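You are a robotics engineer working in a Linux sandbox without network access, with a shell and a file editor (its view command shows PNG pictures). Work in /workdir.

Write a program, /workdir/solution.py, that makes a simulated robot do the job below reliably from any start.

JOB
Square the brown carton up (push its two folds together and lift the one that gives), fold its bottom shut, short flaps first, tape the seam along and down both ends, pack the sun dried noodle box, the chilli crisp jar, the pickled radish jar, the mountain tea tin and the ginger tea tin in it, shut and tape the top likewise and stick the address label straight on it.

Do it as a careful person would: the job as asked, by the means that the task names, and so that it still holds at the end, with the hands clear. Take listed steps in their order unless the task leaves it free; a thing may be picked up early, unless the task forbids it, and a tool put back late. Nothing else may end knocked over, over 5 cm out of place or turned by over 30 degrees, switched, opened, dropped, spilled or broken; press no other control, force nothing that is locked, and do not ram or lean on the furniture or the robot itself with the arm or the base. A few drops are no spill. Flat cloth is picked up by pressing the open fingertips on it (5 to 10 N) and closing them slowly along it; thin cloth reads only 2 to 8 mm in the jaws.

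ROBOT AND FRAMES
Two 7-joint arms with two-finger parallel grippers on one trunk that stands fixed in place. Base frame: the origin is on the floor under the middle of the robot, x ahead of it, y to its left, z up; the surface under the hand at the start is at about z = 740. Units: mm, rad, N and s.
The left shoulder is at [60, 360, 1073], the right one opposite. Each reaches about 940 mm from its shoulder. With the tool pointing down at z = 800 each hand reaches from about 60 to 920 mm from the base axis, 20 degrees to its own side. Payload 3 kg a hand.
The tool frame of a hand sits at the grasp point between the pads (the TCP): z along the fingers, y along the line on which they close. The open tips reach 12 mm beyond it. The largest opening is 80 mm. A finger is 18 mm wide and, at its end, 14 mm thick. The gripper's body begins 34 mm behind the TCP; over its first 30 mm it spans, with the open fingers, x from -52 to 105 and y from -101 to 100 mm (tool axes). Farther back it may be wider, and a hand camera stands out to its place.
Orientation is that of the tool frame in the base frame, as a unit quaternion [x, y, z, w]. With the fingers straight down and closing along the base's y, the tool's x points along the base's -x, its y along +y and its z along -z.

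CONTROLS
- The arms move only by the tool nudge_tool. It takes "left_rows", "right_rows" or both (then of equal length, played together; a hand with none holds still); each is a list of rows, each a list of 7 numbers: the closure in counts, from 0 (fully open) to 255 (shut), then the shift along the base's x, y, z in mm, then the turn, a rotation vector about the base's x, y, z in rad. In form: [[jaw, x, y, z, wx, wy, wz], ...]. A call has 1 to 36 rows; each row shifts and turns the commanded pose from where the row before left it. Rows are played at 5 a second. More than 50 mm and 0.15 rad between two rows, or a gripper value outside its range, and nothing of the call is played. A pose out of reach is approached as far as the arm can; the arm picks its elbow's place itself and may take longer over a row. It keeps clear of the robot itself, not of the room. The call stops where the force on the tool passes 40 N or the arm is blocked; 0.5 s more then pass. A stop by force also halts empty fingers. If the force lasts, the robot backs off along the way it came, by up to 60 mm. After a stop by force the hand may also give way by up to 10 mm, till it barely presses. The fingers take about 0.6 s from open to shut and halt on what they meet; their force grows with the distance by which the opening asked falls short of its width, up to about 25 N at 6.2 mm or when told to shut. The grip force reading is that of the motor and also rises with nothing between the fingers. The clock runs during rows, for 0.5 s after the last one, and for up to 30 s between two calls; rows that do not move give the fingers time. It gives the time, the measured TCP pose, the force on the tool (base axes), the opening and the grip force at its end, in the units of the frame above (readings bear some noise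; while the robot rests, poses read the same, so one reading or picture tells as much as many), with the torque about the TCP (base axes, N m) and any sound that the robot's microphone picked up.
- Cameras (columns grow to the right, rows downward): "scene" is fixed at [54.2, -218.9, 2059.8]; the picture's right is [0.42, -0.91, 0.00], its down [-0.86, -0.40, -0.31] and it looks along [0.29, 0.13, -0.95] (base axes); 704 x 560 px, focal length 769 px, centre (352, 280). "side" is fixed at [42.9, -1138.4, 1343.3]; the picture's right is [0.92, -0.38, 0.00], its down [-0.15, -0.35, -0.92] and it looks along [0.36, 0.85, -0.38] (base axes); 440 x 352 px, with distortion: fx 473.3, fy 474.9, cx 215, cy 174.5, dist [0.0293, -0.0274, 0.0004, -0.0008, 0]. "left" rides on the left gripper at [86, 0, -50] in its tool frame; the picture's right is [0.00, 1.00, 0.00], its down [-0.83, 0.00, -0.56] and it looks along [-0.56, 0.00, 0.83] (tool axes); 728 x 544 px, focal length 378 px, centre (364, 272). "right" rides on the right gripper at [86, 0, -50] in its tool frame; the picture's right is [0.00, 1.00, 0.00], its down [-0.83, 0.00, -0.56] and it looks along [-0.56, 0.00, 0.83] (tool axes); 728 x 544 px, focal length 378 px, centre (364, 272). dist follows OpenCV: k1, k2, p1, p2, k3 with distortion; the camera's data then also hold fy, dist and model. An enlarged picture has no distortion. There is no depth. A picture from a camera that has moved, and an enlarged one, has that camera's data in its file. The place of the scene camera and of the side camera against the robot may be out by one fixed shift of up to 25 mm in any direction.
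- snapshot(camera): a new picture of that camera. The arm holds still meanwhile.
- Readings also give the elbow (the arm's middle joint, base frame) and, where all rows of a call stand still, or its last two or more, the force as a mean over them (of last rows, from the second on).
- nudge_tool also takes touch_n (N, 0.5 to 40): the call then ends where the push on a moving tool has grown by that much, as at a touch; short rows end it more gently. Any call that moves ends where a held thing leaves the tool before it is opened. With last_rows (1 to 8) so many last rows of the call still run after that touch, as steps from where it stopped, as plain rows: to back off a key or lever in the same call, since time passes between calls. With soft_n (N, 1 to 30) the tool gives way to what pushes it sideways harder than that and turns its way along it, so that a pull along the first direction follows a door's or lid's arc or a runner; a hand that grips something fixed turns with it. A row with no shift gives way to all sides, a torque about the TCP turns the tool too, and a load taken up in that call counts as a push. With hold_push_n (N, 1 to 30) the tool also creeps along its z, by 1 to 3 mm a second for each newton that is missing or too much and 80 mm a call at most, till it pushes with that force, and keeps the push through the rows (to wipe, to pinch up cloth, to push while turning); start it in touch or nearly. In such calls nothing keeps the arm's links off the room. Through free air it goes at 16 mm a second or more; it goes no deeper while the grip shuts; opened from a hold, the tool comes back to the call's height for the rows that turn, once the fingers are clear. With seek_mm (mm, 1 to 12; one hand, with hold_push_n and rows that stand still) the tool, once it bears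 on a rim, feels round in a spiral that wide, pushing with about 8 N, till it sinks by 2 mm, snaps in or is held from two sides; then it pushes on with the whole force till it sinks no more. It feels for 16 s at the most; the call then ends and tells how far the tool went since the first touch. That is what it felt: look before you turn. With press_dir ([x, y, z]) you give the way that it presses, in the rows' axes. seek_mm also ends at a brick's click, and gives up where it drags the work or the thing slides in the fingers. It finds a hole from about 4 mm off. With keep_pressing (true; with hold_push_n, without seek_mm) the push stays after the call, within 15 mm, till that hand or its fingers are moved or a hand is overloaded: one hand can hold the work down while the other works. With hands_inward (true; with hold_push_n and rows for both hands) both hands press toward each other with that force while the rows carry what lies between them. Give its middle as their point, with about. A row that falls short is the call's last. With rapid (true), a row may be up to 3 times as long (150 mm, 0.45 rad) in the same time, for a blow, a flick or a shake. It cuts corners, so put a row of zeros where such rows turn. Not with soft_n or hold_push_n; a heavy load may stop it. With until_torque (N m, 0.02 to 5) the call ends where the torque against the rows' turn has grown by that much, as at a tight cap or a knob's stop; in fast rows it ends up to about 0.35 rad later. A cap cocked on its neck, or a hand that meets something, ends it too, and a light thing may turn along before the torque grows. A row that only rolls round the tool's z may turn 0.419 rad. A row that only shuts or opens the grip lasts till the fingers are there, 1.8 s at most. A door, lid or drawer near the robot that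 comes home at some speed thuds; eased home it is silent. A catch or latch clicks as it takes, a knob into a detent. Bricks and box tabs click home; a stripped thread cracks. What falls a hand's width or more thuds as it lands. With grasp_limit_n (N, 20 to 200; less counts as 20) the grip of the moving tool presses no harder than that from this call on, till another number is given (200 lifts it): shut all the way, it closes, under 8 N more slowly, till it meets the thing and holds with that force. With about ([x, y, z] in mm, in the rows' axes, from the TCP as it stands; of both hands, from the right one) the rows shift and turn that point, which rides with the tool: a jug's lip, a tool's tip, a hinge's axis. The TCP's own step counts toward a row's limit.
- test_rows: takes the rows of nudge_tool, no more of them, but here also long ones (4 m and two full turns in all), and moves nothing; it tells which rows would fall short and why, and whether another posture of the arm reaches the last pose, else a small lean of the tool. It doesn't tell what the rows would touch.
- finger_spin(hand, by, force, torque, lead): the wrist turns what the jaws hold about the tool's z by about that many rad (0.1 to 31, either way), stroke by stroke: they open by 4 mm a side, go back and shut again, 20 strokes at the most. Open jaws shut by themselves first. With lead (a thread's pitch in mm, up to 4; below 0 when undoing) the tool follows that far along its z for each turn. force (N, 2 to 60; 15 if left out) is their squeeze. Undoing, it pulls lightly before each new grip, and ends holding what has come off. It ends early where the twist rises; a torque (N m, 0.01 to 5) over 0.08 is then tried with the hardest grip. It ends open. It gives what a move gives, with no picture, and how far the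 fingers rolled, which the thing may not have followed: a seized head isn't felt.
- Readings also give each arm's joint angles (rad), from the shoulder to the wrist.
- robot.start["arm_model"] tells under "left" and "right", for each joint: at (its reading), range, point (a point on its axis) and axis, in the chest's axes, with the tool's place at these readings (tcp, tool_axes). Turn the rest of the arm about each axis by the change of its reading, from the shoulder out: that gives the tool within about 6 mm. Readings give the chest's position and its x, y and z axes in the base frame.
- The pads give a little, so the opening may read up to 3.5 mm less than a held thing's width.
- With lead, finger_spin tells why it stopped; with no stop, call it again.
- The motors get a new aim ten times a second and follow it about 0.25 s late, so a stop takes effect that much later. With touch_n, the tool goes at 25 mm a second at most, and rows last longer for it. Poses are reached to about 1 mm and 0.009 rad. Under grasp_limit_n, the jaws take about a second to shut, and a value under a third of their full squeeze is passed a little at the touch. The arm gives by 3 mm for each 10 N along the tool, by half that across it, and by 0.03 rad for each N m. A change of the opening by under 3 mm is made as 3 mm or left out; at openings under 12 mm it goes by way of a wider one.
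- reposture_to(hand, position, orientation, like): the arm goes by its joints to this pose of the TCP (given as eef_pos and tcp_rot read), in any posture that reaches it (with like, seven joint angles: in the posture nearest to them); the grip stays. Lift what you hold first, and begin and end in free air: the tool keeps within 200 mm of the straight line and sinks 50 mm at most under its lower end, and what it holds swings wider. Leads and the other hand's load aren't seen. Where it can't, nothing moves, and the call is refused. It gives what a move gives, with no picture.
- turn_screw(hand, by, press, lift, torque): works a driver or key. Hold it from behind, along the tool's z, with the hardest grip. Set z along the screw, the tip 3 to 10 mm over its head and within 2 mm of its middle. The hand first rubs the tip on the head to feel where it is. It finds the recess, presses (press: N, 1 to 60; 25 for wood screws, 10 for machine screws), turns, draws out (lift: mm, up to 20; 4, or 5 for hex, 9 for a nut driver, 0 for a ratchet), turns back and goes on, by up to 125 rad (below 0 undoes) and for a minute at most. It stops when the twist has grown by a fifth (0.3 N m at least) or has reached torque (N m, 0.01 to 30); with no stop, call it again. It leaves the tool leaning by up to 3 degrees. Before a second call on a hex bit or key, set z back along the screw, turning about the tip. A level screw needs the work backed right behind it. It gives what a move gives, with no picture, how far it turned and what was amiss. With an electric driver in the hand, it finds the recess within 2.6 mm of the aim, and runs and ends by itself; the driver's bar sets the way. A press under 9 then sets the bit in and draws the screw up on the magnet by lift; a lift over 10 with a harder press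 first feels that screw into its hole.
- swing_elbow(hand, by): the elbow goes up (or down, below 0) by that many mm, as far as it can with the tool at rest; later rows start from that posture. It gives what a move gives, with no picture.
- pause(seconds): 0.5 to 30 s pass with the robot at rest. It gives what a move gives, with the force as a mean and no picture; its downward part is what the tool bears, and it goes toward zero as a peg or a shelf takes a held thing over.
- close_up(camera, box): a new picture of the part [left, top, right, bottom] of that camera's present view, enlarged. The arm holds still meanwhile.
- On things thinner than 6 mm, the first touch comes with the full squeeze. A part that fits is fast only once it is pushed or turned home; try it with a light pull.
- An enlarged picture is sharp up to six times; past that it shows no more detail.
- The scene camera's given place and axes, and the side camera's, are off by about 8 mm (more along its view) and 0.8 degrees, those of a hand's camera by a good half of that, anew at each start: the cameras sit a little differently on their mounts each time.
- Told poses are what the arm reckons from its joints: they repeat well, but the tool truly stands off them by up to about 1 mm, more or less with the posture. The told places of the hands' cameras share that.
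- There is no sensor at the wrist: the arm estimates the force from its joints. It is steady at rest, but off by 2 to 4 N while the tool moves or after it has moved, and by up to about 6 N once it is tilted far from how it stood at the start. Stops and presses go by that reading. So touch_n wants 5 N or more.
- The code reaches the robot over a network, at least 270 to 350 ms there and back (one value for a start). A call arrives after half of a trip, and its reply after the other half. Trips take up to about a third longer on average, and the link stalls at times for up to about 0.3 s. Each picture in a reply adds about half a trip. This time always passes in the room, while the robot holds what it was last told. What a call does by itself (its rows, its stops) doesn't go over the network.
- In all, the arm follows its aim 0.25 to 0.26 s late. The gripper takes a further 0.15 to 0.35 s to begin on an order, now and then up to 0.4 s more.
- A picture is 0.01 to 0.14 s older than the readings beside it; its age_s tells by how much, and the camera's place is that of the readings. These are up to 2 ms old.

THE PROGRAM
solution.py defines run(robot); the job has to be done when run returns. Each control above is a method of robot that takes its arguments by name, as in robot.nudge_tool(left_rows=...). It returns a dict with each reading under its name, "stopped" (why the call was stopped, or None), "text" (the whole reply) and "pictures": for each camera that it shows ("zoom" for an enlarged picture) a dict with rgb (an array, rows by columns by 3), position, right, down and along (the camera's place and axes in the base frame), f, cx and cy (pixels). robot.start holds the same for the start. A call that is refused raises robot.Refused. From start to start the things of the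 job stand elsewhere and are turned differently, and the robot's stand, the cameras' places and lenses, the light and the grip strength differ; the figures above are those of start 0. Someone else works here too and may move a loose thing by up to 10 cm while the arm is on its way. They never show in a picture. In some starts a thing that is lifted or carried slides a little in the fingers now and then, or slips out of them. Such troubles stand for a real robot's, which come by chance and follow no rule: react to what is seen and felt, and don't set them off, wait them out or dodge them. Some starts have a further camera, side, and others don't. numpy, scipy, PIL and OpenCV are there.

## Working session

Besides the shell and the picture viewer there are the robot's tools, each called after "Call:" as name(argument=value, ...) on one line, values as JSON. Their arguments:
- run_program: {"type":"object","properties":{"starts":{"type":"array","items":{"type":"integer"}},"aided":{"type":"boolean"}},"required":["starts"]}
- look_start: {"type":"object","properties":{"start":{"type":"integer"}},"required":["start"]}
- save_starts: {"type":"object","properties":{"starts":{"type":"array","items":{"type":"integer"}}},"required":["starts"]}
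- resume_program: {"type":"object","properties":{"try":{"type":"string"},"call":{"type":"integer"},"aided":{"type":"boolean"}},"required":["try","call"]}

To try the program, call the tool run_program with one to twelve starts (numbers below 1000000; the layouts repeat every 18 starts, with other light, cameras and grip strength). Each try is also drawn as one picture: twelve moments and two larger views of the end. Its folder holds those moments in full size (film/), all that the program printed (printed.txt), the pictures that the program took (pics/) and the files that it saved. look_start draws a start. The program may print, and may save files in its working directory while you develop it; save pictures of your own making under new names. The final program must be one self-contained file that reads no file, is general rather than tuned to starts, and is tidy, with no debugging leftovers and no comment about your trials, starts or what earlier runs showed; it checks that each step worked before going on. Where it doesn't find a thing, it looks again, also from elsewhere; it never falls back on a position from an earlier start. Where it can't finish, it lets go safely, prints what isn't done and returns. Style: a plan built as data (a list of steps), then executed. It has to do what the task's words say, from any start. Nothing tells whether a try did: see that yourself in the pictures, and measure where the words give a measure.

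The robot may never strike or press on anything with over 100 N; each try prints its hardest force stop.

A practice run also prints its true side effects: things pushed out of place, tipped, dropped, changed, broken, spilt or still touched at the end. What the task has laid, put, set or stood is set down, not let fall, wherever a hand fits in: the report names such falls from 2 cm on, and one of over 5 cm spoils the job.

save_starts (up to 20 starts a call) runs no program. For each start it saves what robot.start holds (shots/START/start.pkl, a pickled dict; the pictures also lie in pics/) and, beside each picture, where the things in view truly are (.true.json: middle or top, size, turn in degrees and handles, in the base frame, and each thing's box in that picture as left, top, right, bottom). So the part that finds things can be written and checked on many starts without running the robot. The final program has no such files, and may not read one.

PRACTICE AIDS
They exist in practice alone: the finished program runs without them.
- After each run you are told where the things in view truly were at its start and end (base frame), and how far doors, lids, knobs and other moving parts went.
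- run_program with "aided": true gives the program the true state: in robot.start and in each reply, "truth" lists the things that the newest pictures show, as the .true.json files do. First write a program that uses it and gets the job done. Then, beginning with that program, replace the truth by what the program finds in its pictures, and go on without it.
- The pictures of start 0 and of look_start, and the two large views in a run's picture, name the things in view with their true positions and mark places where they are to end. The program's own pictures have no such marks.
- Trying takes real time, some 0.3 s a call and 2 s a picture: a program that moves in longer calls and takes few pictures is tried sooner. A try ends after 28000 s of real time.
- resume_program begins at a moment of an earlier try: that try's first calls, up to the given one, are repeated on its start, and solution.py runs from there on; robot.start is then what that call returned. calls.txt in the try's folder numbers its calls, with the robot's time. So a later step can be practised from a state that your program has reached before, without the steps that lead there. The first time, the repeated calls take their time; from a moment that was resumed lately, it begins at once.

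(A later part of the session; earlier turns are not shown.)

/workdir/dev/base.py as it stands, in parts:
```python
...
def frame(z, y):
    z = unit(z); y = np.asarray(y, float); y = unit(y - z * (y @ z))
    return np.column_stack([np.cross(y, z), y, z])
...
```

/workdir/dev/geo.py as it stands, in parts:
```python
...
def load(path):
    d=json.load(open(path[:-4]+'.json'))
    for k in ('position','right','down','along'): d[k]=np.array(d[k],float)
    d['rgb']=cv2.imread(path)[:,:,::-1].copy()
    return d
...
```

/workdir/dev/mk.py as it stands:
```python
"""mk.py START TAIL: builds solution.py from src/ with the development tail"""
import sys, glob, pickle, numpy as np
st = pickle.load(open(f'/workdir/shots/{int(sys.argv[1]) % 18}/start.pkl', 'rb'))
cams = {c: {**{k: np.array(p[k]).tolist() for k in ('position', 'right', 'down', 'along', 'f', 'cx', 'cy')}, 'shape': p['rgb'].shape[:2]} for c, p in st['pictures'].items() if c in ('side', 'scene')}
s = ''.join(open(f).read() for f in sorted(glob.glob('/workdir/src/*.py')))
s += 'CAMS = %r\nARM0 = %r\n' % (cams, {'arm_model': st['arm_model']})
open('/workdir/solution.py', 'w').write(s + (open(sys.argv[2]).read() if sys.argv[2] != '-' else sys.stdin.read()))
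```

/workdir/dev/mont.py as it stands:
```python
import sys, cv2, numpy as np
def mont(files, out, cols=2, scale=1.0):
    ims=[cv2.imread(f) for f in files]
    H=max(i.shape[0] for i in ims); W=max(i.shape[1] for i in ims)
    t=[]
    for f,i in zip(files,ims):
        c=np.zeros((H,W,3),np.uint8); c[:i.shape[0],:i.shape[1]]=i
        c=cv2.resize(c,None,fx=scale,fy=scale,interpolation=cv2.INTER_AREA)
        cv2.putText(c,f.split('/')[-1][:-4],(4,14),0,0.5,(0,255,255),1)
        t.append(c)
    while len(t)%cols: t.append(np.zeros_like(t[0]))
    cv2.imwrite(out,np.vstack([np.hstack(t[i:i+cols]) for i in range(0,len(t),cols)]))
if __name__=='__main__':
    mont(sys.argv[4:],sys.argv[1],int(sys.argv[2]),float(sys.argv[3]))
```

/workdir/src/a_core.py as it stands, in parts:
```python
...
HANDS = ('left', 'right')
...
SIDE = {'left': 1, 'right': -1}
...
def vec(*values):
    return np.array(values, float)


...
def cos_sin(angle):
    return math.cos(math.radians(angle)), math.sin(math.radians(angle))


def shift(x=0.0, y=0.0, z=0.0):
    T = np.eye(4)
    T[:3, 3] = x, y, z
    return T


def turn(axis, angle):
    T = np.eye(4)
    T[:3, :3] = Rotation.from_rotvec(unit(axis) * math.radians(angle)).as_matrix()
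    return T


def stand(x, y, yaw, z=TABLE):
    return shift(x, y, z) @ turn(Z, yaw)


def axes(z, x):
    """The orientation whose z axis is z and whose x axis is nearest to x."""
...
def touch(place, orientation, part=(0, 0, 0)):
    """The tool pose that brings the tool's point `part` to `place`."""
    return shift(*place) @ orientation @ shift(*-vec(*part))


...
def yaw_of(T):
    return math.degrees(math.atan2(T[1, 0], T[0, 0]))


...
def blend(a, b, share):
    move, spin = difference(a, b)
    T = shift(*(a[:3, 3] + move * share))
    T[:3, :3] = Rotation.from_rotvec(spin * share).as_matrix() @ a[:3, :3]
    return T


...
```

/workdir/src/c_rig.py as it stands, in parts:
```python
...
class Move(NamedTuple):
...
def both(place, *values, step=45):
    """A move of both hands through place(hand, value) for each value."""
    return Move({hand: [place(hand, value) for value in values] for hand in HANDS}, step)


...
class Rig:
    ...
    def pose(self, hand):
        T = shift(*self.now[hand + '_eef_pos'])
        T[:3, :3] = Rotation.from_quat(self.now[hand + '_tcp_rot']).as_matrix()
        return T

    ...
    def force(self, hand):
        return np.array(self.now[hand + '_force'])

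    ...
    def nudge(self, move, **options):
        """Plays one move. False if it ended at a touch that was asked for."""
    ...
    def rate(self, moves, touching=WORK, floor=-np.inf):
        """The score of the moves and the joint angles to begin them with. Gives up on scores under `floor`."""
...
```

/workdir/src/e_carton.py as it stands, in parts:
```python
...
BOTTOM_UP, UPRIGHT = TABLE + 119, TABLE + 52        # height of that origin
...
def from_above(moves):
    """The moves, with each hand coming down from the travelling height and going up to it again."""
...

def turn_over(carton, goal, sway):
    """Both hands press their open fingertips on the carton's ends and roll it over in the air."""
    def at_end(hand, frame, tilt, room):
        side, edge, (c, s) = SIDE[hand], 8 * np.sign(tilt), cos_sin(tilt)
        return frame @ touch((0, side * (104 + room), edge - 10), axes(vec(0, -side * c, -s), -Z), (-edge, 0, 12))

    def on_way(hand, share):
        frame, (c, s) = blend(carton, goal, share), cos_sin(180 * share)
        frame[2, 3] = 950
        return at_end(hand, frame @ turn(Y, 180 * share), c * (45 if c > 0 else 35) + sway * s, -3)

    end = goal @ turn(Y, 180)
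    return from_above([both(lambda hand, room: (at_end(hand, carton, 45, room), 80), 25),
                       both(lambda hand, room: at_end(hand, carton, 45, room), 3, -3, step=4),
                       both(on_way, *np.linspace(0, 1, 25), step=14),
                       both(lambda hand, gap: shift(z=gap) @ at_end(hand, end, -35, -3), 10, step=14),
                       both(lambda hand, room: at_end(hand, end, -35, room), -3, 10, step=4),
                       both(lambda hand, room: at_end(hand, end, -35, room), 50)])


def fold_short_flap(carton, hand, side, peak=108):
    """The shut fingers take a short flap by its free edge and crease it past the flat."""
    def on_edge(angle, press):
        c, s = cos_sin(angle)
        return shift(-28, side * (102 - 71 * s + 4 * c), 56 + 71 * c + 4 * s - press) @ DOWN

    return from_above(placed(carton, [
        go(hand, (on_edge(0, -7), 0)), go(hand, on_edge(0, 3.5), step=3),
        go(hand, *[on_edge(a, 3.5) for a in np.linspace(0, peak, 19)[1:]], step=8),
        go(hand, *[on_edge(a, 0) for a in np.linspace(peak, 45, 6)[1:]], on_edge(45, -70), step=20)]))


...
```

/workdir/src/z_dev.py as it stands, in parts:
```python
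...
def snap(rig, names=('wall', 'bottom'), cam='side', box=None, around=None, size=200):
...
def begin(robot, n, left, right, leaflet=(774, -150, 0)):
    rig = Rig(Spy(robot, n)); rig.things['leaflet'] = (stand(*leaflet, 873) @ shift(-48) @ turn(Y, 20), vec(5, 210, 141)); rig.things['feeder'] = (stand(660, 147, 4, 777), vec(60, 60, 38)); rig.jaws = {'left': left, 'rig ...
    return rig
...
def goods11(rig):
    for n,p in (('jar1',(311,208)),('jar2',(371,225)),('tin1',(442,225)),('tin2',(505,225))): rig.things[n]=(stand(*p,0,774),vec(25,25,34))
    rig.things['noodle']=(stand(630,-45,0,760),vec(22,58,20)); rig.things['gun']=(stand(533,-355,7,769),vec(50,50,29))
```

Call:
resume_program(try="074_start11", call=181, aided=true)

```text
start 11: the program ran to its end; ended at 448 s after 31 calls; force stops 1, the hardest at 47 N; side effects: gp carton right bottom is still touched; picture: runs/075_start11/film.png
truly, at the start (base frame, mm): brown carton middle [378.0, -52.0, 742.0], turned -90.0 degrees; sun dried noodle box middle [630.0, -45.0, 760.0], turned -90.0 degrees; brown carton inside top [336.0, -52.0, 813.0], turned -90.0 degrees; chilli crisp jar middle [311.0, 208.0, 772.0], turned -33.0 degrees; pickled radish jar middle [332.0, 110.0, 772.0], turned 99.0 degrees; mountain tea tin middle [460.0, 184.0, 774.0], turned -88.0 degrees; ginger tea tin middle [518.0, 116.0, 774.0], turned -79.0 degrees; address label middle [625.0, 143.0, 815.0], turned -86.0 degrees; carton leaflet middle [774.0, -150.0, 873.0], turned -90.0 degrees; brown carton back top flap middle [462.0, -192.0, 751.0], turned to 0.0 degrees (shut 90.0, open 0.0); red tape gun middle [500.0, -369.0, 769.0], turned 7.0 degrees; brown carton right top flap middle [458.0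, -222.0, 744.0], turned to -0.0 degrees (shut 90.0, open 0.0); brown carton front top flap middle [461.0, -52.0, 742.0], turned to 0.0 degrees (shut 90.0, open 0.0); brown carton left top flap middle [457.0, -22.0, 748.0], turned to 0.0 degrees (shut 90.0, open 0.0); brown carton back wall middle [378.0, -192.0, 751.0], turned to 178.0 degrees (shut 90.0, open 0.0); brown carton right wall middle [378.0, -222.0, 744.0], turned to 2.0 degrees (shut 90.0, open 0.0)
truly, at the end (base frame, mm): brown carton middle [319.0, -108.0, 859.0], turned -98.0 degrees; sun dried noodle box middle [630.0, -45.0, 760.0], turned -90.0 degrees; brown carton inside top [390.0, -118.0, 901.0], turned -98.0 degrees; chilli crisp jar middle [311.0, 208.0, 772.0], turned -33.0 degrees; pickled radish jar middle [371.0, 225.0, 772.0], turned 99.0 degrees; mountain tea tin middle [442.0, 225.0, 774.0], turned -90.0 degrees; ginger tea tin middle [505.0, 225.0, 774.0], turned -90.0 degrees; address label middle [625.0, 143.0, 815.0], turned -86.0 degrees; brown carton left wall middle [404.0, -16.0, 859.0], turned to 90.4 degrees (shut 90.0, open 0.0); brown carton left bottom flap middle [399.0, -51.0, 903.0], turned to 90.0 degrees (shut 90.0, open 0.0); brown carton right bottom flap middle [380.0, -182.0, 903.0], turned to 90.0 degrees (shut 90.0, open 0.0); brown carton right wall middle [376.0, -218.0, 859.0], turned to 90.4 degrees (shut 90.0, open 0.0); brown carton back bottom flap middle [426.0, -121.0, 907.0], turned to 90.3 degrees (shut 90.0, open 0.0); brown carton back wall middle [461.0, -126.0, 859.0], turned to 89.6 degrees (shut 90.0, open 0.0); brown carton left top flap middle [404.0, -16.0, 779.0], turned to -0.0 degrees (shut 90.0, open 0.0); brown carton front bottom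 flap middle [354.0, -113.0, 907.0], turned to 90.3 degrees (shut 90.0, open 0.0)
truly, parts that move: brown carton back top flap turns from 90 (shut) to 0 (open) degrees: 0 at the start, 0 to 1.4 on the way, 1.4 at the end; brown carton right top flap turns from 90 (shut) to 0 (open) degrees: -0 at the start, -0 to -0 on the way, 0 at the end; brown carton front top flap turns from 90 (shut) to 0 (open) degrees: 0 at the start, 0 to 1.2 on the way, 0.4 at the end; brown carton left top flap turns from 90 (shut) to 0 (open) degrees: 0 at the start, 0 to 0 on the way, -0 at the end; brown carton back wall turns from 90 (shut) to 0 (open) degrees: 178 at the start, 89.6 to 178 on the way, 89.6 at the end; brown carton right wall turns from 90 (shut) to 0 (open) degrees: 2 at the start, 2 to 90.4 on the way, 90.4 at the end; brown carton front bottom flap turns from 90 (shut) to 0 (open) degrees: 41.7 at the start, 41.1 to 90.3 on the way, 90.3 at the end; brown carton back bottom flap turns from 90 (shut) to 0 (open) degrees: 49.8 at the start, 44.1 to 90.3 on the way, 90.3 at the end
2  0 -1] w50 [ 0.7  0.   0.1  2.   0.   1.1 -1.1]
185 r [ 368 -308 1093] F[1 0 0] w50 [ 0.1 -0.8  0.1  2.7  0.1  1.2 -1.1]
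186 r [ 366 -296 1090] F[ 1 -1  2] w50 [ 0.1 -0.8  0.1  2.7  0.1  1.2 -1.1]
187 l [ 444  -45 1090] F[ 0  1 -1] w50 | r [ 368 -297 1089] F[ 1 -1  2] w50
188 l [444 -45 982] F[ 2 -1 -1] w70 | r [ 368 -297  981] F[1 1 0] w70
189 l [444 -45 892] F[ 0 -2  1] w70 | r [ 368 -297  892] F[-1  0  1] w70
190 l [440 -63 892] F[1 7 0] w70 | r [ 373 -278  892] F[-2 -8  0] w70
191 l [440 -27 905] F[ 1  5 -1] w70 | r [ 440 -253  905] F[ 0 -6 -1] w70
192 l [440  -9 892] F[ 0 -1 -1] w70 | r [ 441 -272  891] F[ 1  0 -1] w70
193 l [441  -9 982] F[ 2 -1  0] w70 | r [ 440 -273  982] F[1 0 1] w70
194 l [ 440   -8 1090] F[ 2 -1 -2] w70
195 r [ 441 -272 1089] F[-1  0  0] w70
196 SNAP back b 90; front b 90; left b 90; left wall 90; right b 90
    carton [ 440. -141.  859.] yaw -1.0 tilt 90 skew 2.513146526968826
    score 0.24 [1] {'left': array([ 0.1, -0.3,  0.5,  2.4,  1.2,  0.8, -1.7]), 'right': array([-0.2, -0.5,  0.1,  2.6,  0.8,  1.3, -2.1])}
197 r [ 368 -440 1117] F[2 0 1] w70 [-0.1 -0.8 -0.2  2.6 -0.1  1.3 -0.5]
198 r [ 330 -480 1119] F[1 1 0] w70 [-0.1 -0.9 -0.2  2.7 -0.2  1.3 -0.2]
199 l [ 428  -13 1093] F[ 0 -3  1] w70 [ 0.3 -0.2  0.4  2.3  0.9  0.9 -1.5]
200 l [ 442    2 1090] F[ 0 -2 -1] w70 [ 0.1 -0.3  0.5  2.4  1.1  0.8 -1.7]
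201 r [ 376 -391 1101] F[0 2 1] w70 [-0.1 -0.7 -0.1  2.6  0.3  1.3 -1. ]
202 r [ 424 -306 1091] F[0 2 0] w70 [-0.2 -0.5  0.   2.6  0.7  1.3 -1.8]
203 r [ 438 -284 1089] F[ 1  1 -1] w70 [-0.2 -0.5  0.   2.6  0.8  1.3 -2.1]
204 l [ 442    2 1090] F[ 0 -1 -2] w70 | r [ 437 -284 1090] F[0 1 0] w70
205 l [442   2 859] F[-1 -2 -1] w80 | r [ 438 -284  860] F[0 2 1] w80
206 l [443 -23 859] F[ 1 10 -2] w80 | r [ 439 -259  860] F[ 1 -7  1] w80
207 SNAP left t -0; left wall 90; right t 0
208 l [440  -3 958] F[ 1 -1 -2] w80 | r [ 439 -232  959] F[2 2 2] w80
209 l [449   6 968] F[-1 -2  0] w80 | r [ 450 -225  969] F[2 3 2] w80
210 SNAP left t -0; left wall 90
211 l [450   5 907] F[ 1 -1  0] w80 | r [ 454 -225  918] F[1 2 5] w80 stopped in row 6 (right hand): the force on the tool passed its limit at 47 N (the readings are from after the stop); the commanded pose is now the me
TROUBLE stopped in row 6 (right hand): the force on the tool passed its limit at 47 N (the readings are from after the stop); the commanded pose is now the measured one
212 SNAP back b 90; back wall 90; front b 90; left b 90; left wall 90; right b 90; right wall 90
```

```bash
cd /workdir; ls runs/075_start11/pics runs/075_start11/film; python3 dev/mont.py pics/m.png 2 1 $(ls runs/075_start11/pics/*zoom*.png | tail -3)
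```

```text
runs/075_start11/film:
00_216s.png
01_228s.png
02_253s.png
03_268s.png
04_283s.png
05_299s.png
06_338s.png
07_356s.png
08_376s.png
09_397s.png
10_441s.png
11_448s.png

runs/075_start11/pics:
222_zoom.json
222_zoom.png
223_zoom.json
223_zoom.png
238_zoom.json
238_zoom.png
250_zoom.json
250_zoom.png
254_zoom.json
254_zoom.png
256_zoom.json
256_zoom.png
```

View /workdir/pics/m.png

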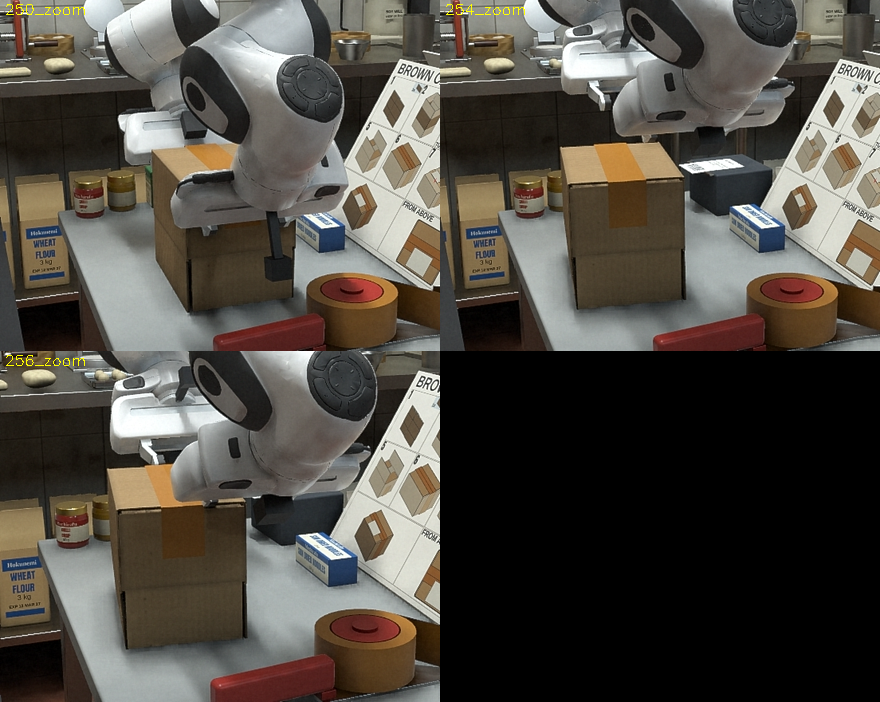

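View /workdir/runs/075_start11/film.png

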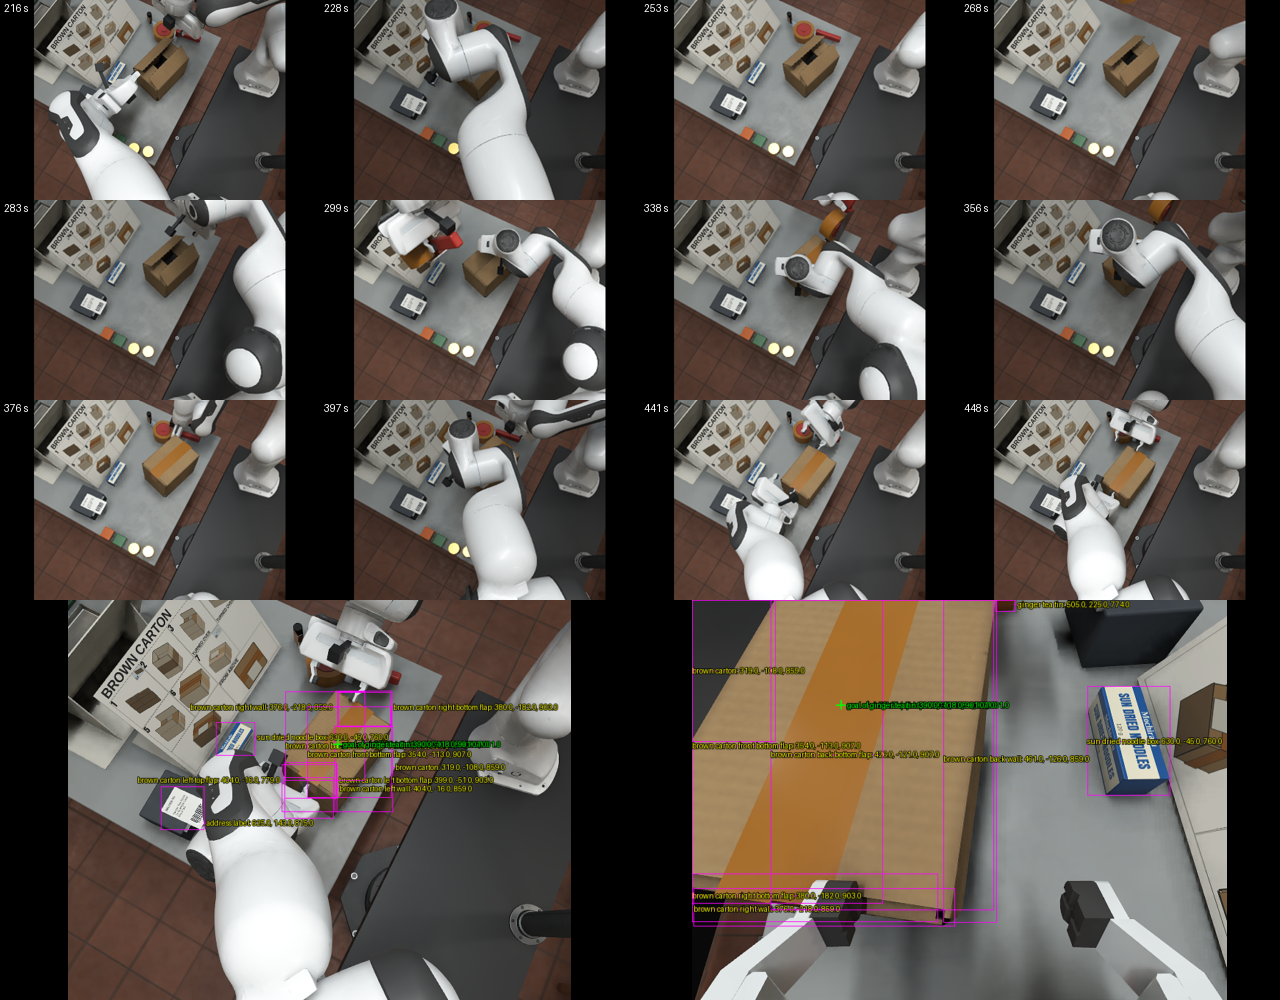

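```bash
cd /workdir && cat > /tmp/t.py <<'E'
def run(robot):
    rig = begin(robot, 206, 80, 80); goods11(rig)
    F = stand(440,-141,-1,BOTTOM_UP)
    moves = turn_over(F, stand(450,-110,0,UPRIGHT), 20)
    rig.aim = {h: moves[2].ways[h][-1] for h in HANDS}
    try:
        for k in range(25):
            rig.nudge(Move({h: [moves[3].ways[h][k]] for h in HANDS}, 14))
            print('      share', k, 'gave', [round(float((rig.pose(h)[:3,3]-rig.aim[h][:3,3])[1]),1) for h in HANDS])
            if k % 3 == 0: snap(rig, ('brown carton back wall',), around=(440,-130,900), size=300)
            if abs(rig.force('left')[1] - rig.force('right')[1]) < 3: break
        snap(rig, ('left wall',), around=(440,-130,900), size=300)
    except Trouble as e:
        print('TROUBLE', e); snap(rig, ('wall','bottom','tape'), around=(430,-170,860), size=260)
E
python3 dev/mk.py 11 /tmp/t.py
```

```text
(no output)
```

Call:
resume_program(try="075_start11", call=206, aided=true)

```text
start 11: the program ran to its end; ended at 439 s after 5 calls; force stops 0; side effects: none; picture: runs/076_start11/film.png
truly, at the start (base frame, mm): brown carton middle [378.0, -52.0, 742.0], turned -90.0 degrees; sun dried noodle box middle [630.0, -45.0, 760.0], turned -90.0 degrees; brown carton inside top [336.0, -52.0, 813.0], turned -90.0 degrees; chilli crisp jar middle [311.0, 208.0, 772.0], turned -33.0 degrees; pickled radish jar middle [332.0, 110.0, 772.0], turned 99.0 degrees; mountain tea tin middle [460.0, 184.0, 774.0], turned -88.0 degrees; ginger tea tin middle [518.0, 116.0, 774.0], turned -79.0 degrees; address label middle [625.0, 143.0, 815.0], turned -86.0 degrees; carton leaflet middle [774.0, -150.0, 873.0], turned -90.0 degrees; brown carton back top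 flap middle [462.0, -192.0, 751.0], turned to 0.0 degrees (shut 90.0, open 0.0); red tape gun middle [500.0, -369.0, 769.0], turned 7.0 degrees; brown carton right top flap middle [458.0, -222.0, 744.0], turned to -0.0 degrees (shut 90.0, open 0.0); brown carton front top flap middle [461.0, -52.0, 742.0], turned to 0.0 degrees (shut 90.0, open 0.0); brown carton left top flap middle [457.0, -22.0, 748.0], turned to 0.0 degrees (shut 90.0, open 0.0); brown carton back wall middle [378.0, -192.0, 751.0], turned to 178.0 degrees (shut 90.0, open 0.0); brown carton right wall middle [378.0, -222.0, 744.0], turned to 2.0 degrees (shut 90.0, open 0.0)
truly, at the end (base frame, mm): brown carton middle [369.0, -141.0, 859.0], turned -91.0 degrees; sun dried noodle box middle [630.0, -45.0, 760.0], turned -90.0 degrees; brown carton inside top [441.0, -142.0, 901.0], turned -91.0 degrees; chilli crisp jar middle [311.0, 208.0, 772.0], turned -33.0 degrees; pickled radish jar middle [371.0, 225.0, 772.0], turned 99.0 degrees; mountain tea tin middle [442.0, 225.0, 774.0], turned -90.0 degrees; ginger tea tin middle [505.0, 225.0, 774.0], turned -90.0 degrees; address label middle [625.0, 143.0, 815.0], turned -86.0 degrees; brown carton right bottom flap middle [439.0, -208.0, 903.0], turned to 90.0 degrees (shut 90.0, open 0.0); brown carton right wall middle [439.0, -243.0, 859.0], turned to 90.4 degrees (shut 90.0, open 0.0); brown carton left wall middle [443.0, -40.0, 859.0], turned to 90.4 degrees (shut 90.0, open 0.0); brown carton front bottom flap middle [405.0, -141.0, 907.0], turned to 90.3 degrees (shut 90.0, open 0.0); brown carton back bottom flap middle [477.0, -142.0, 907.0], turned to 90.3 degrees (shut 90.0, open 0.0); brown carton back wall middle [513.0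, -142.0, 859.0], turned to 89.6 degrees (shut 90.0, open 0.0); brown carton left top flap middle [443.0, -40.0, 779.0], turned to -0.0 degrees (shut 90.0, open 0.0); brown carton right top flap middle [439.0, -243.0, 779.0], turned to 0.0 degrees (shut 90.0, open 0.0)
truly, parts that move: brown carton back top flap turns from 90 (shut) to 0 (open) degrees: 0 at the start, 0 to 0 on the way, 0 at the end; brown carton right top flap turns from 90 (shut) to 0 (open) degrees: -0 at the start, -0 to -0 on the way, 0 at the end; brown carton front top flap turns from 90 (shut) to 0 (open) degrees: 0 at the start, 0 to 0 on the way, 0 at the end; brown carton left top flap turns from 90 (shut) to 0 (open) degrees: 0 at the start, 0 to 0 on the way, -0 at the end; brown carton back wall turns from 90 (shut) to 0 (open) degrees: 178 at the start, 89.6 to 178 on the way, 89.6 at the end; brown carton right wall turns from 90 (shut) to 0 (open) degrees: 2 at the start, 2 to 90.4 on the way, 90.4 at the end; brown carton right bottom flap turns from 90 (shut) to 0 (open) degrees: 90 at the start, 90 to 90 on the way, 90 at the end; brown carton back bottom flap turns from 90 (shut) to 0 (open) degrees: 90.3 at the start, 90.3 to 90.3 on the way, 90.3 at the end
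207 l [442 -26 950] F[ 0 -1  0] w80 | r [ 438 -256  952] F[2 3 0] w80
      share 0 gave [-0.5, 0.6]
208 SNAP back wall 90
209 l [442 -25 951] F[ 1 -1  0] w80 | r [ 439 -255  951] F[ 0  3 -1] w80
      share 1 gave [-0.6, -0.4]
210 l [443 -24 952] F[-1 -1 -2] w80 | r [ 440 -253  952] F[0 2 0] w80
      share 2 gave [-0.3, 0.1]
211 SNAP left wall 90
```

```bash
cd /workdir && cat > /tmp/t.py <<'E'
def run(robot):
    rig = begin(robot, 206, 80, 80); goods11(rig)
    F = stand(440,-141,-1,BOTTOM_UP)
    moves = turn_over(F, stand(450,-110,0,UPRIGHT), 20)
    rig.aim = {h: moves[2].ways[h][-1] for h in HANDS}
    rig.robot.snapshot(camera='right'); rig.robot.snapshot(camera='left')
    for dz in (2,2,4,4,8,14,14,14):
        rig.nudge(Move({h: [shift(z=dz) @ rig.aim[h]] for h in HANDS}, 14))
        print('      gave', [np.round((rig.pose(h)[:3,3]-rig.aim[h][:3,3]),1) for h in HANDS], rig.now['left_ft_torque'], rig.now['right_ft_torque'])
        T = snap(rig, (), around=(440,-130,900), size=250); print('      z', [t['centre'] for n,t in T.items() if n=='brown carton' or 'wall' in n][:1])
E
python3 dev/mk.py 11 /tmp/t.py
```

```text
(no output)
```

Call:
resume_program(try="075_start11", call=206, aided=true)

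```text
start 11: the program ran to its end; ended at 447 s after 18 calls; force stops 0; side effects: none; picture: runs/077_start11/film.png
truly, at the start (base frame, mm): brown carton middle [378.0, -52.0, 742.0], turned -90.0 degrees; sun dried noodle box middle [630.0, -45.0, 760.0], turned -90.0 degrees; brown carton inside top [336.0, -52.0, 813.0], turned -90.0 degrees; chilli crisp jar middle [311.0, 208.0, 772.0], turned -33.0 degrees; pickled radish jar middle [332.0, 110.0, 772.0], turned 99.0 degrees; mountain tea tin middle [460.0, 184.0, 774.0], turned -88.0 degrees; ginger tea tin middle [518.0, 116.0, 774.0], turned -79.0 degrees; address label middle [625.0, 143.0, 815.0], turned -86.0 degrees; carton leaflet middle [774.0, -150.0, 873.0], turned -90.0 degrees; brown carton back top flap middle [462.0, -192.0, 751.0], turned to 0.0 degrees (shut 90.0, open 0.0); red tape gun middle [500.0, -369.0, 769.0], turned 7.0 degrees; brown carton right top flap middle [458.0, -222.0, 744.0], turned to -0.0 degrees (shut 90.0, open 0.0); brown carton front top flap middle [461.0, -52.0, 742.0], turned to 0.0 degrees (shut 90.0, open 0.0); brown carton left top flap middle [457.0, -22.0, 748.0], turned to 0.0 degrees (shut 90.0, open 0.0); brown carton back wall middle [378.0, -192.0, 751.0], turned to 178.0 degrees (shut 90.0, open 0.0); brown carton right wall middle [378.0, -222.0, 744.0], turned to 2.0 degrees (shut 90.0, open 0.0)
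truly, at the end (base frame, mm): brown carton middle [369.0, -140.0, 859.0], turned -91.0 degrees; sun dried noodle box middle [630.0, -45.0, 760.0], turned -90.0 degrees; brown carton inside top [441.0, -142.0, 901.0], turned -91.0 degrees; chilli crisp jar middle [311.0, 208.0, 772.0], turned -33.0 degrees; pickled radish jar middle [371.0, 225.0, 772.0], turned 99.0 degrees; mountain tea tin middle [442.0, 225.0, 774.0], turned -90.0 degrees; ginger tea tin middle [505.0, 225.0, 774.0], turned -90.0 degrees; address label middle [625.0, 143.0, 815.0], turned -86.0 degrees; brown carton right bottom flap middle [439.0, -207.0, 903.0], turned to 89.9 degrees (shut 90.0, open 0.0); brown carton left bottom flap middle [443.0, -75.0, 903.0], turned to 89.9 degrees (shut 90.0, open 0.0); brown carton left wall middle [443.0, -39.0, 859.0], turned to 90.4 degrees (shut 90.0, open 0.0); brown carton right wall middle [439.0, -243.0, 859.0], turned to 90.4 degrees (shut 90.0, open 0.0); brown carton front bottom flap middle [405.0, -141.0, 907.0], turned to 90.3 degrees (shut 90.0, open 0.0); brown carton back bottom flap middle [477.0, -141.0, 907.0], turned to 90.3 degrees (shut 90.0, open 0.0); brown carton left top flap middle [443.0, -39.0, 779.0], turned to -0.0 degrees (shut 90.0, open 0.0); brown carton right top flap middle [439.0, -243.0, 779.0], turned to 0.0 degrees (shut 90.0, open 0.0)
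truly, parts that move: brown carton back top flap turns from 90 (shut) to 0 (open) degrees: 0 at the start, 0 to 0 on the way, 0 at the end; brown carton right top flap turns from 90 (shut) to 0 (open) degrees: -0 at the start, -0 to -0 on the way, 0 at the end; brown carton front top flap turns from 90 (shut) to 0 (open) degrees: 0 at the start, 0 to 0 on the way, 0 at the end; brown carton left top flap turns from 90 (shut) to 0 (open) degrees: 0 at the start, 0 to 0 on the way, -0 at the end; brown carton back wall turns from 90 (shut) to 0 (open) degrees: 178 at the start, 178 to 178 on the way, 178 at the end; brown carton right wall turns from 90 (shut) to 0 (open) degrees: 2 at the start, 2 to 90.4 on the way, 90.4 at the end; brown carton left wall turns from 90 (shut) to 0 (open) degrees: 90.4 at the start, 90.4 to 90.4 on the way, 90.4 at the end; brown carton right bottom flap turns from 90 (shut) to 0 (open) degrees: 90 at the start, 89.9 to 90 on the way, 89.9 at the end
209 l [443 -23 862] F[1 6 0] w80 | r [ 438 -260  862] F[ 1 -6  1] w80
      gave [array([ 0.8,  3.1, -0.3]), array([ 0.2, -3.4,  0.7])] [-0.08, 0.22, -0.27] [-0.13, 0.14, -0.03]
210 SNAP 
      z [[369.0, -140.0, 859.0]]
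211 l [442 -23 863] F[-1 10  0] w80 | r [ 438 -259  864] F[ 0 -7  0] w80
      gave [array([ 0.1,  3. , -0.4]), array([ 0.1, -3.1,  0.6])] [-0.32, 0.07, -0.2] [0.0, 0.12, -0.05]
212 SNAP 
      z [[369.0, -140.0, 859.0]]
213 l [443 -23 867] F[ 0 10 -1] w80 | r [ 439 -260  868] F[ 1 -9  0] w80
      gave [array([ 0.7,  2.9, -0.6]), array([ 0.6, -3.5,  0.3])] [-0.24, 0.07, -0.2] [0.01, 0.25, 0.09]
214 SNAP 
      z [[369.0, -140.0, 859.0]]
215 l [443 -23 872] F[-1  7 -1] w80 | r [ 438 -259  873] F[ 1 -7  1] w80
      gave [array([ 0.7,  3.3, -0.2]), array([ 0.5, -3.1,  0.9])] [-0.18, 0.05, -0.1] [-0.06, 0.2, 0.02]
216 SNAP 
      z [[369.0, -140.0, 859.0]]
217 l [443 -23 879] F[ 1  8 -2] w80 | r [ 438 -260  880] F[ 1 -7  1] w80
      gave [array([ 0.7,  3. , -0.4]), array([ 0.3, -3.4,  0.7])] [-0.36, 0.16, -0.29] [-0.03, 0.31, 0.09]
218 SNAP 
      z [[369.0, -140.0, 859.0]]
219 l [443 -23 893] F[ 1  9 -2] w80 | r [ 438 -260  894] F[ 1 -7  0] w80
      gave [array([ 0.9,  3. , -0.9]), array([ 0.5, -3.5, -0.1])] [-0.32, 0.11, -0.18] [-0.07, 0.26, 0.08]
220 SNAP 
      z [[369.0, -140.0, 859.0]]
221 l [442 -26 908] F[2 2 0] w80 | r [ 439 -257  908] F[ 2 -2  2] w80
      gave [array([-0.1,  0.4,  0.1]), array([ 0.6, -0.9,  0.5])] [-0.3, 0.16, -0.26] [-0.06, 0.26, -0.09]
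222 SNAP 
      z [[369.0, -140.0, 859.0]]
223 l [441 -26 921] F[-1  0 -3] w80 | r [ 438 -256  922] F[1 1 0] w80
      gave [array([-0.6, -0.4, -0.4]), array([-0.2,  0.2,  0.2])] [-0.49, -0.01, -0.08] [0.24, 0.14, -0.2]
224 SNAP 
      z [[369.0, -140.0, 859.0]]
```

```bash
cd /workdir && cat > /tmp/t.py <<'E'
def run(robot):
    rig = begin(robot, 206, 80, 80); goods11(rig); rig.robot.loud = False
    F = stand(440,-141,-1,BOTTOM_UP)
    moves = turn_over(F, stand(450,-110,0,UPRIGHT), 20)
    rig.aim = {h: moves[2].ways[h][-1] for h in HANDS}
    def at_end(hand, tilt, room, level):
        side, edge, (c, s) = SIDE[hand], 8 * np.sign(tilt), cos_sin(tilt)
        return F @ touch((0, side * (104 + room), level), axes(vec(0, -side * c, -s), -Z), (-edge, 0, 12))
    rig.nudge(both(lambda h, r: at_end(h, 45, r, -2), 10, step=5))
    for tilt, w, level, pre in ((45,80,15,6),(45,0,15,3),(55,80,20,3),(35,80,15,3),(25,80,20,3),(15,80,25,3),(7,80,28,3)):
        rig.nudge(both(lambda h, r: (at_end(h, tilt, r, level), w), 10, step=10))
        rig.nudge(both(lambda h, r: at_end(h, tilt, r, level), 10, 10, 10, -pre, step=4))
        f0 = [rig.force(h) for h in HANDS]
        rig.nudge(both(lambda h, z: at_end(h, tilt, -pre, level + z), 10, step=3))
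        gave = [np.round((rig.pose(h)[:3,3]-rig.aim[h][:3,3]),1) for h in HANDS]
        T = snap(rig, (), around=(440,-130,900), size=250)
        print('   tilt', tilt, 'w', w, 'pre', pre, 'F', f0, [rig.force(h) for h in HANDS], 'gave', gave, [t['centre'] for n,t in T.items() if n=='brown carton' or 'wall' in n][:1])
        rig.nudge(both(lambda h, z: at_end(h, tilt, -pre, level + z), 0, step=3))
        rig.nudge(both(lambda h, r: at_end(h, tilt, r, level), 10, step=4))
E
python3 dev/mk.py 11 /tmp/t.py
```

```text
(no output)
```

Call:
resume_program(try="075_start11", call=206, aided=true)

```text
start 11: the program ran to its end; ended at 498 s after 43 calls; force stops 0; side effects: none; picture: runs/078_start11/film.png
truly, at the start (base frame, mm): brown carton middle [378.0, -52.0, 742.0], turned -90.0 degrees; sun dried noodle box middle [630.0, -45.0, 760.0], turned -90.0 degrees; brown carton inside top [336.0, -52.0, 813.0], turned -90.0 degrees; chilli crisp jar middle [311.0, 208.0, 772.0], turned -33.0 degrees; pickled radish jar middle [332.0, 110.0, 772.0], turned 99.0 degrees; mountain tea tin middle [460.0, 184.0, 774.0], turned -88.0 degrees; ginger tea tin middle [518.0, 116.0, 774.0], turned -79.0 degrees; address label middle [625.0, 143.0, 815.0], turned -86.0 degrees; carton leaflet middle [774.0, -150.0, 873.0], turned -90.0 degrees; brown carton back top flap middle [462.0, -192.0, 751.0], turned to 0.0 degrees (shut 90.0, open 0.0); red tape gun middle [500.0, -369.0, 769.0], turned 7.0 degrees; brown carton right top flap middle [458.0, -222.0, 744.0], turned to -0.0 degrees (shut 90.0, open 0.0); brown carton front top flap middle [461.0, -52.0, 742.0], turned to 0.0 degrees (shut 90.0, open 0.0); brown carton left top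 flap middle [457.0, -22.0, 748.0], turned to 0.0 degrees (shut 90.0, open 0.0); brown carton back wall middle [378.0, -192.0, 751.0], turned to 178.0 degrees (shut 90.0, open 0.0); brown carton right wall middle [378.0, -222.0, 744.0], turned to 2.0 degrees (shut 90.0, open 0.0)
truly, at the end (base frame, mm): brown carton middle [370.0, -140.0, 859.0], turned -91.0 degrees; sun dried noodle box middle [630.0, -45.0, 760.0], turned -90.0 degrees; brown carton inside top [442.0, -141.0, 901.0], turned -91.0 degrees; chilli crisp jar middle [311.0, 208.0, 772.0], turned -33.0 degrees; pickled radish jar middle [371.0, 225.0, 772.0], turned 99.0 degrees; mountain tea tin middle [442.0, 225.0, 774.0], turned -90.0 degrees; address label middle [625.0, 143.0, 815.0], turned -86.0 degrees; brown carton left wall middle [444.0, -39.0, 859.0], turned to 90.4 degrees (shut 90.0, open 0.0); brown carton right wall middle [439.0, -243.0, 859.0], turned to 90.4 degrees (shut 90.0, open 0.0); brown carton right bottom flap middle [440.0, -207.0, 903.0], turned to 89.9 degrees (shut 90.0, open 0.0); brown carton left bottom flap middle [443.0, -75.0, 903.0], turned to 89.9 degrees (shut 90.0, open 0.0); brown carton left top flap middle [444.0, -39.0, 779.0], turned to -0.0 degrees (shut 90.0, open 0.0); brown carton right top flap middle [439.0, -243.0, 779.0], turned to 0.0 degrees (shut 90.0, open 0.0); brown carton front bottom flap middle [405.0, -141.0, 907.0], turned to 90.2 degrees (shut 90.0, open 0.0); brown carton back bottom flap middle [478.0, -141.0, 907.0], turned to 90.2 degrees (shut 90.0, open 0.0); brown carton back wall middle [513.0, -142.0, 859.0], turned to 89.6 degrees (shut 90.0, open 0.0)
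truly, parts that move: brown carton back top flap turns from 90 (shut) to 0 (open) degrees: 0 at the start, 0 to 0 on the way, 0 at the end; brown carton right top flap turns from 90 (shut) to 0 (open) degrees: -0 at the start, -0 to -0 on the way, 0 at the end; brown carton front top flap turns from 90 (shut) to 0 (open) degrees: 0 at the start, 0 to 0 on the way, 0 at the end; brown carton left top flap turns from 90 (shut) to 0 (open) degrees: 0 at the start, 0 to 0 on the way, -0 at the end; brown carton back wall turns from 90 (shut) to 0 (open) degrees: 178 at the start, 89.6 to 178 on the way, 89.6 at the end; brown carton right wall turns from 90 (shut) to 0 (open) degrees: 2 at the start, 2 to 90.4 on the way, 90.4 at the end; brown carton left wall turns from 90 (shut) to 0 (open) degrees: 90.4 at the start, 90.4 to 90.4 on the way, 90.4 at the end; brown carton right bottom flap turns from 90 (shut) to 0 (open) degrees: 90 at the start, 89.9 to 90 on the way, 89.9 at the end
211 SNAP 
   tilt 45 w 80 pre 6 F [array([ 0.7, 14.1, -1.8]), array([  0.6, -12.8,   1. ])] [array([ 0.5, 15.8, -0.9]), array([ -0.2, -13.5,   0.3])] gave [array([ 1.3,  6.3, -0.4]), array([ 1. , -5.7,  0.6])] [[369.0, -140.0, 859.0]]
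217 SNAP 
   tilt 45 w 0 pre 3 F [array([ 1.7,  7.4, -0.8]), array([-0.4, -6.4,  0.7])] [array([ 1.1,  6.5, -2.4]), array([ 0. , -5.1, -0.2])] gave [array([ 0.4,  3.2, -0. ]), array([ 0.6, -3.4,  0.9])] [[369.0, -140.0, 859.0]]
223 SNAP 
   tilt 55 w 80 pre 3 F [array([ 0.8, 10.1, -2.4]), array([ 1.8, -7.3,  0.5])] [array([ 0.6, 10.2, -0.7]), array([ 0.8, -8.3, -2. ])] gave [array([ 0.6,  3.2, -0.6]), array([ 1.3, -3.2,  0.5])] [[369.0, -140.0, 859.0]]
229 SNAP 
   tilt 35 w 80 pre 3 F [array([-0.1,  8.4, -3.2]), array([ 0.2, -7.2,  1.6])] [array([ 0.6,  9.6, -1.6]), array([ 2. , -4.7,  1. ])] gave [array([ 1. ,  3.2, -0.4]), array([ 0.5, -3.3,  0.1])] [[369.0, -140.0, 859.0]]
235 SNAP 
   tilt 25 w 80 pre 3 F [array([-1. ,  6.3, -0.8]), array([ 1.1, -6.5,  1.2])] [array([ 0.5,  8.8, -0.4]), array([ 0.3, -5.1,  0.9])] gave [array([ 0.4,  3.2, -0.7]), array([ 0.9, -3.3, -0. ])] [[369.0, -140.0, 859.0]]
241 SNAP 
   tilt 15 w 80 pre 3 F [array([1.7, 9.2, 1.1]), array([ 0.6, -5.6, -0.1])] [array([ 0.4,  5.1, -1.8]), array([ 1.4, -5.2, -0.1])] gave [array([ 0.4,  3.2, -0.8]), array([ 0.6, -2.9,  0. ])] [[370.0, -140.0, 868.0]]
247 SNAP 
   tilt 7 w 80 pre 3 F [array([ 0.4,  7.2, -0.7]), array([ 0.8, -5.5,  1.5])] [array([ 0.1,  5.5, -1.9]), array([ 1.1, -3.7,  1.1])] gave [array([ 0.2,  2.8, -0.7]), array([ 0.7, -2.6,  0.4])] [[370.0, -140.0, 869.0]]
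```

```bash
cd /workdir && python3 - <<'E'
s=open('src/e_carton.py').read()
a=s.index('def turn_over('); b=s.index('def fold_short_flap(')
new='''def turn_over(carton, goal, sway):
    """Both hands press their fingertips, which grip only when nearly flat, on the ends and roll the carton over."""
    def at_end(hand, frame, tilt, room):
        side, edge, (c, s) = SIDE[hand], 8 * np.sign(tilt), cos_sin(tilt)
        return frame @ touch((0, side * (104 + room), edge - 11), axes(vec(0, -side * c, -s), -Z), (-edge, 0, 12))

    def on_way(hand, share):
        frame, (c, s) = blend(carton, goal, share), cos_sin(180 * share)
        frame[2, 3] = 950
        return at_end(hand, frame @ turn(Y, 180 * share), 14 * c + sway * s * s, -4)

    end = goal @ turn(Y, 180)
    return from_above([both(lambda hand, room: (at_end(hand, carton, 14, room), 80), 18),
                       both(lambda hand, room: at_end(hand, carton, 14, room), 3, -4, step=4),
                       both(on_way, *np.linspace(0, 1, 25), step=12),
                       both(lambda hand, gap: shift(z=gap) @ at_end(hand, end, -14, -4), 10, step=14),
                       both(lambda hand, room: at_end(hand, end, -14, room), -4, 18, step=4)])


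'''
open('src/e_carton.py','w').write(s[:a]+new+s[b:])
E
cat >> dev/off.py <<'E'
import json
def truth(s):
    T={}
    for f in glob.glob(f'/workdir/shots/{s}/pics/*.true.json'):
        for t in json.load(open(f))['things']: T[t['name']]=t
    return T
def scene(n):
    T=truth(n); rig.things={k:v for k,v in rig.things.items() if k in ('table','mast','left stand','right stand')}
    for name,t in T.items():
        if 'jar' in name or 'tin' in name or 'noodle' in name or 'feeder' in name: rig.things[name.split()[0]]=(stand(*t['centre'][:2],t['yaw'],t['centre'][2]),vec(*t['size'])/2)
    if 'carton leaflet' in T: t=T['carton leaflet']; rig.things['leaflet']=(stand(*t['centre'][:2],t['yaw']+90,873) @ shift(-48) @ turn(Y, 20), vec(5, 210, 141))
    if 'red tape gun' in T:
        t=T['red tape gun']; g=stand(*t['handles'][0][:2], t['yaw']) @ shift(125, 27.3)
        rig.things['roll']=(g@shift(0,0,29),vec(46,46,29)); rig.things['handle']=(g@shift(-125,-27.3,29),vec(65,13,17)); rig.things['nose']=(g@shift(80,-45,29),vec(40,28,29))
    return T
E
cat > /tmp/a.py <<'E'
exec(open('/workdir/dev/off.py').read())
from multiprocessing import Pool
def f(n):
  T=scene(n); out=[]
  if 'brown carton' not in T: return n,None
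  c=T['brown carton']; Fl=stand(*c['centre'][:2],c['yaw']+90)@shift(0,-70)
  for dx in (-80,-40,0,40,80):
    for dy in (-30,10,50,90):
      for yaw in (-12,0,12):
        P=Fl@stand(dx,dy,0,0); st=(*P[:2,3],(yaw_of(Fl) if abs(yaw_of(Fl))>35 else 0)*0.6+yaw)
        F=stand(*st,BOTTOM_UP); rig.things['carton']=(F,vec(76,106,119))
        out.append((round(float(rig.rate(turn_over(F,stand(*st,UPRIGHT),0),floor=-0.3)[0]),2),[round(v) for v in st]))
  return n,[k for k in rig.things if k in('roll','label','leaflet')],sorted(out)[::-1][:4]
with Pool(2) as p:
  for r in p.imap(f,range(18)): print(r,flush=True)
E
time OMP_NUM_THREADS=1 python3 /tmp/a.py | cut -c1-260
```

```text
(0, None)
(1, ['roll'], [(-0.0, [525, -250, 0]), (-0.08, [525, -210, 0]), (-0.09, [645, -130, -12]), (-0.09, [605, -250, -12])])
(2, ['label', 'leaflet', 'roll'], [(-0.02, [346, -298, -12]), (-0.03, [353, -337, -12]), (-0.08, [386, -292, 0]), (-0.14, [465, -279, -12])])
(3, ['label', 'leaflet', 'roll'], [(-0.08, [523, -62, 12]), (-0.14, [560, -46, 12]), (-0.15, [483, -168, 0]), (-0.16, [487, -79, 12])])
(4, ['label', 'leaflet'], [(0.06, [472, -238, -12]), (-0.09, [479, -199, -12]), (-0.1, [433, -231, -12]), (-0.13, [472, -238, 0])])
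(5, ['label', 'leaflet', 'roll'], [(-0.05, [328, -108, 0]), (-0.09, [335, -29, 0]), (-0.1, [375, -32, 12]), (-0.1, [371, -72, 12])])
(6, [], [(0.31, [564, -142, -12]), (0.28, [526, -156, -12]), (0.25, [502, -207, -12]), (0.23, [577, -180, 0])])
(7, ['leaflet', 'roll'], [(0.03, [350, -151, 12]), (-0.08, [390, -158, 0]), (-0.08, [357, -112, 12]), (-0.09, [396, -118, 0])])
(8, ['label', 'leaflet', 'roll'], [(-0.09, [462, -163, -12]), (-0.12, [502, -166, -12]), (-0.12, [465, -123, -12]), (-0.14, [388, -77, 12])])
(9, [], [(0.1, [417, -237, 12]), (0.04, [457, -235, 12]), (0.02, [414, -197, 12]), (-0.01, [417, -237, 0])])
(10, [], [(0.36, [531, -206, -12]), (0.23, [493, -216, -12]), (0.16, [454, -227, -12]), (0.15, [377, -247, -12])])
(11, ['leaflet', 'roll'], [(-0.06, [338, -152, 12]), (-0.07, [378, -152, 0]), (-0.08, [378, -112, 0]), (-0.09, [378, -72, 0])])
(12, ['label', 'roll'], [(0.04, [449, -147, -12]), (0.02, [489, -149, -12]), (0.0, [529, -151, -12]), (0.0, [489, -149, 0])])
(13, None)
(14, ['label'], [(0.02, [531, -228, -12]), (0.01, [412, -224, -12]), (-0.02, [412, -224, 12]), (-0.03, [531, -228, 12])])
(15, ['label'], [(-0.17, [696, -222, 15]), (-0.17, [668, -194, 15]), (-0.17, [640, -166, 15]), (-0.27, [668, -137, 27])])
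(16, ['label'], [(-0.19, [675, -264, 17]), (-0.2, [616, -210, 29]), (-0.23, [672, -207, 17]), (-0.24, [702, -234, 17])])
(17, [], [(0.13, [655, -251, -12]), (0.04, [657, -291, 0]), (0.03, [653, -211, -12]), (0.03, [617, -293, -12])])
real	1m25.223s
user	2m37.135s
sys	0m3.682s
```

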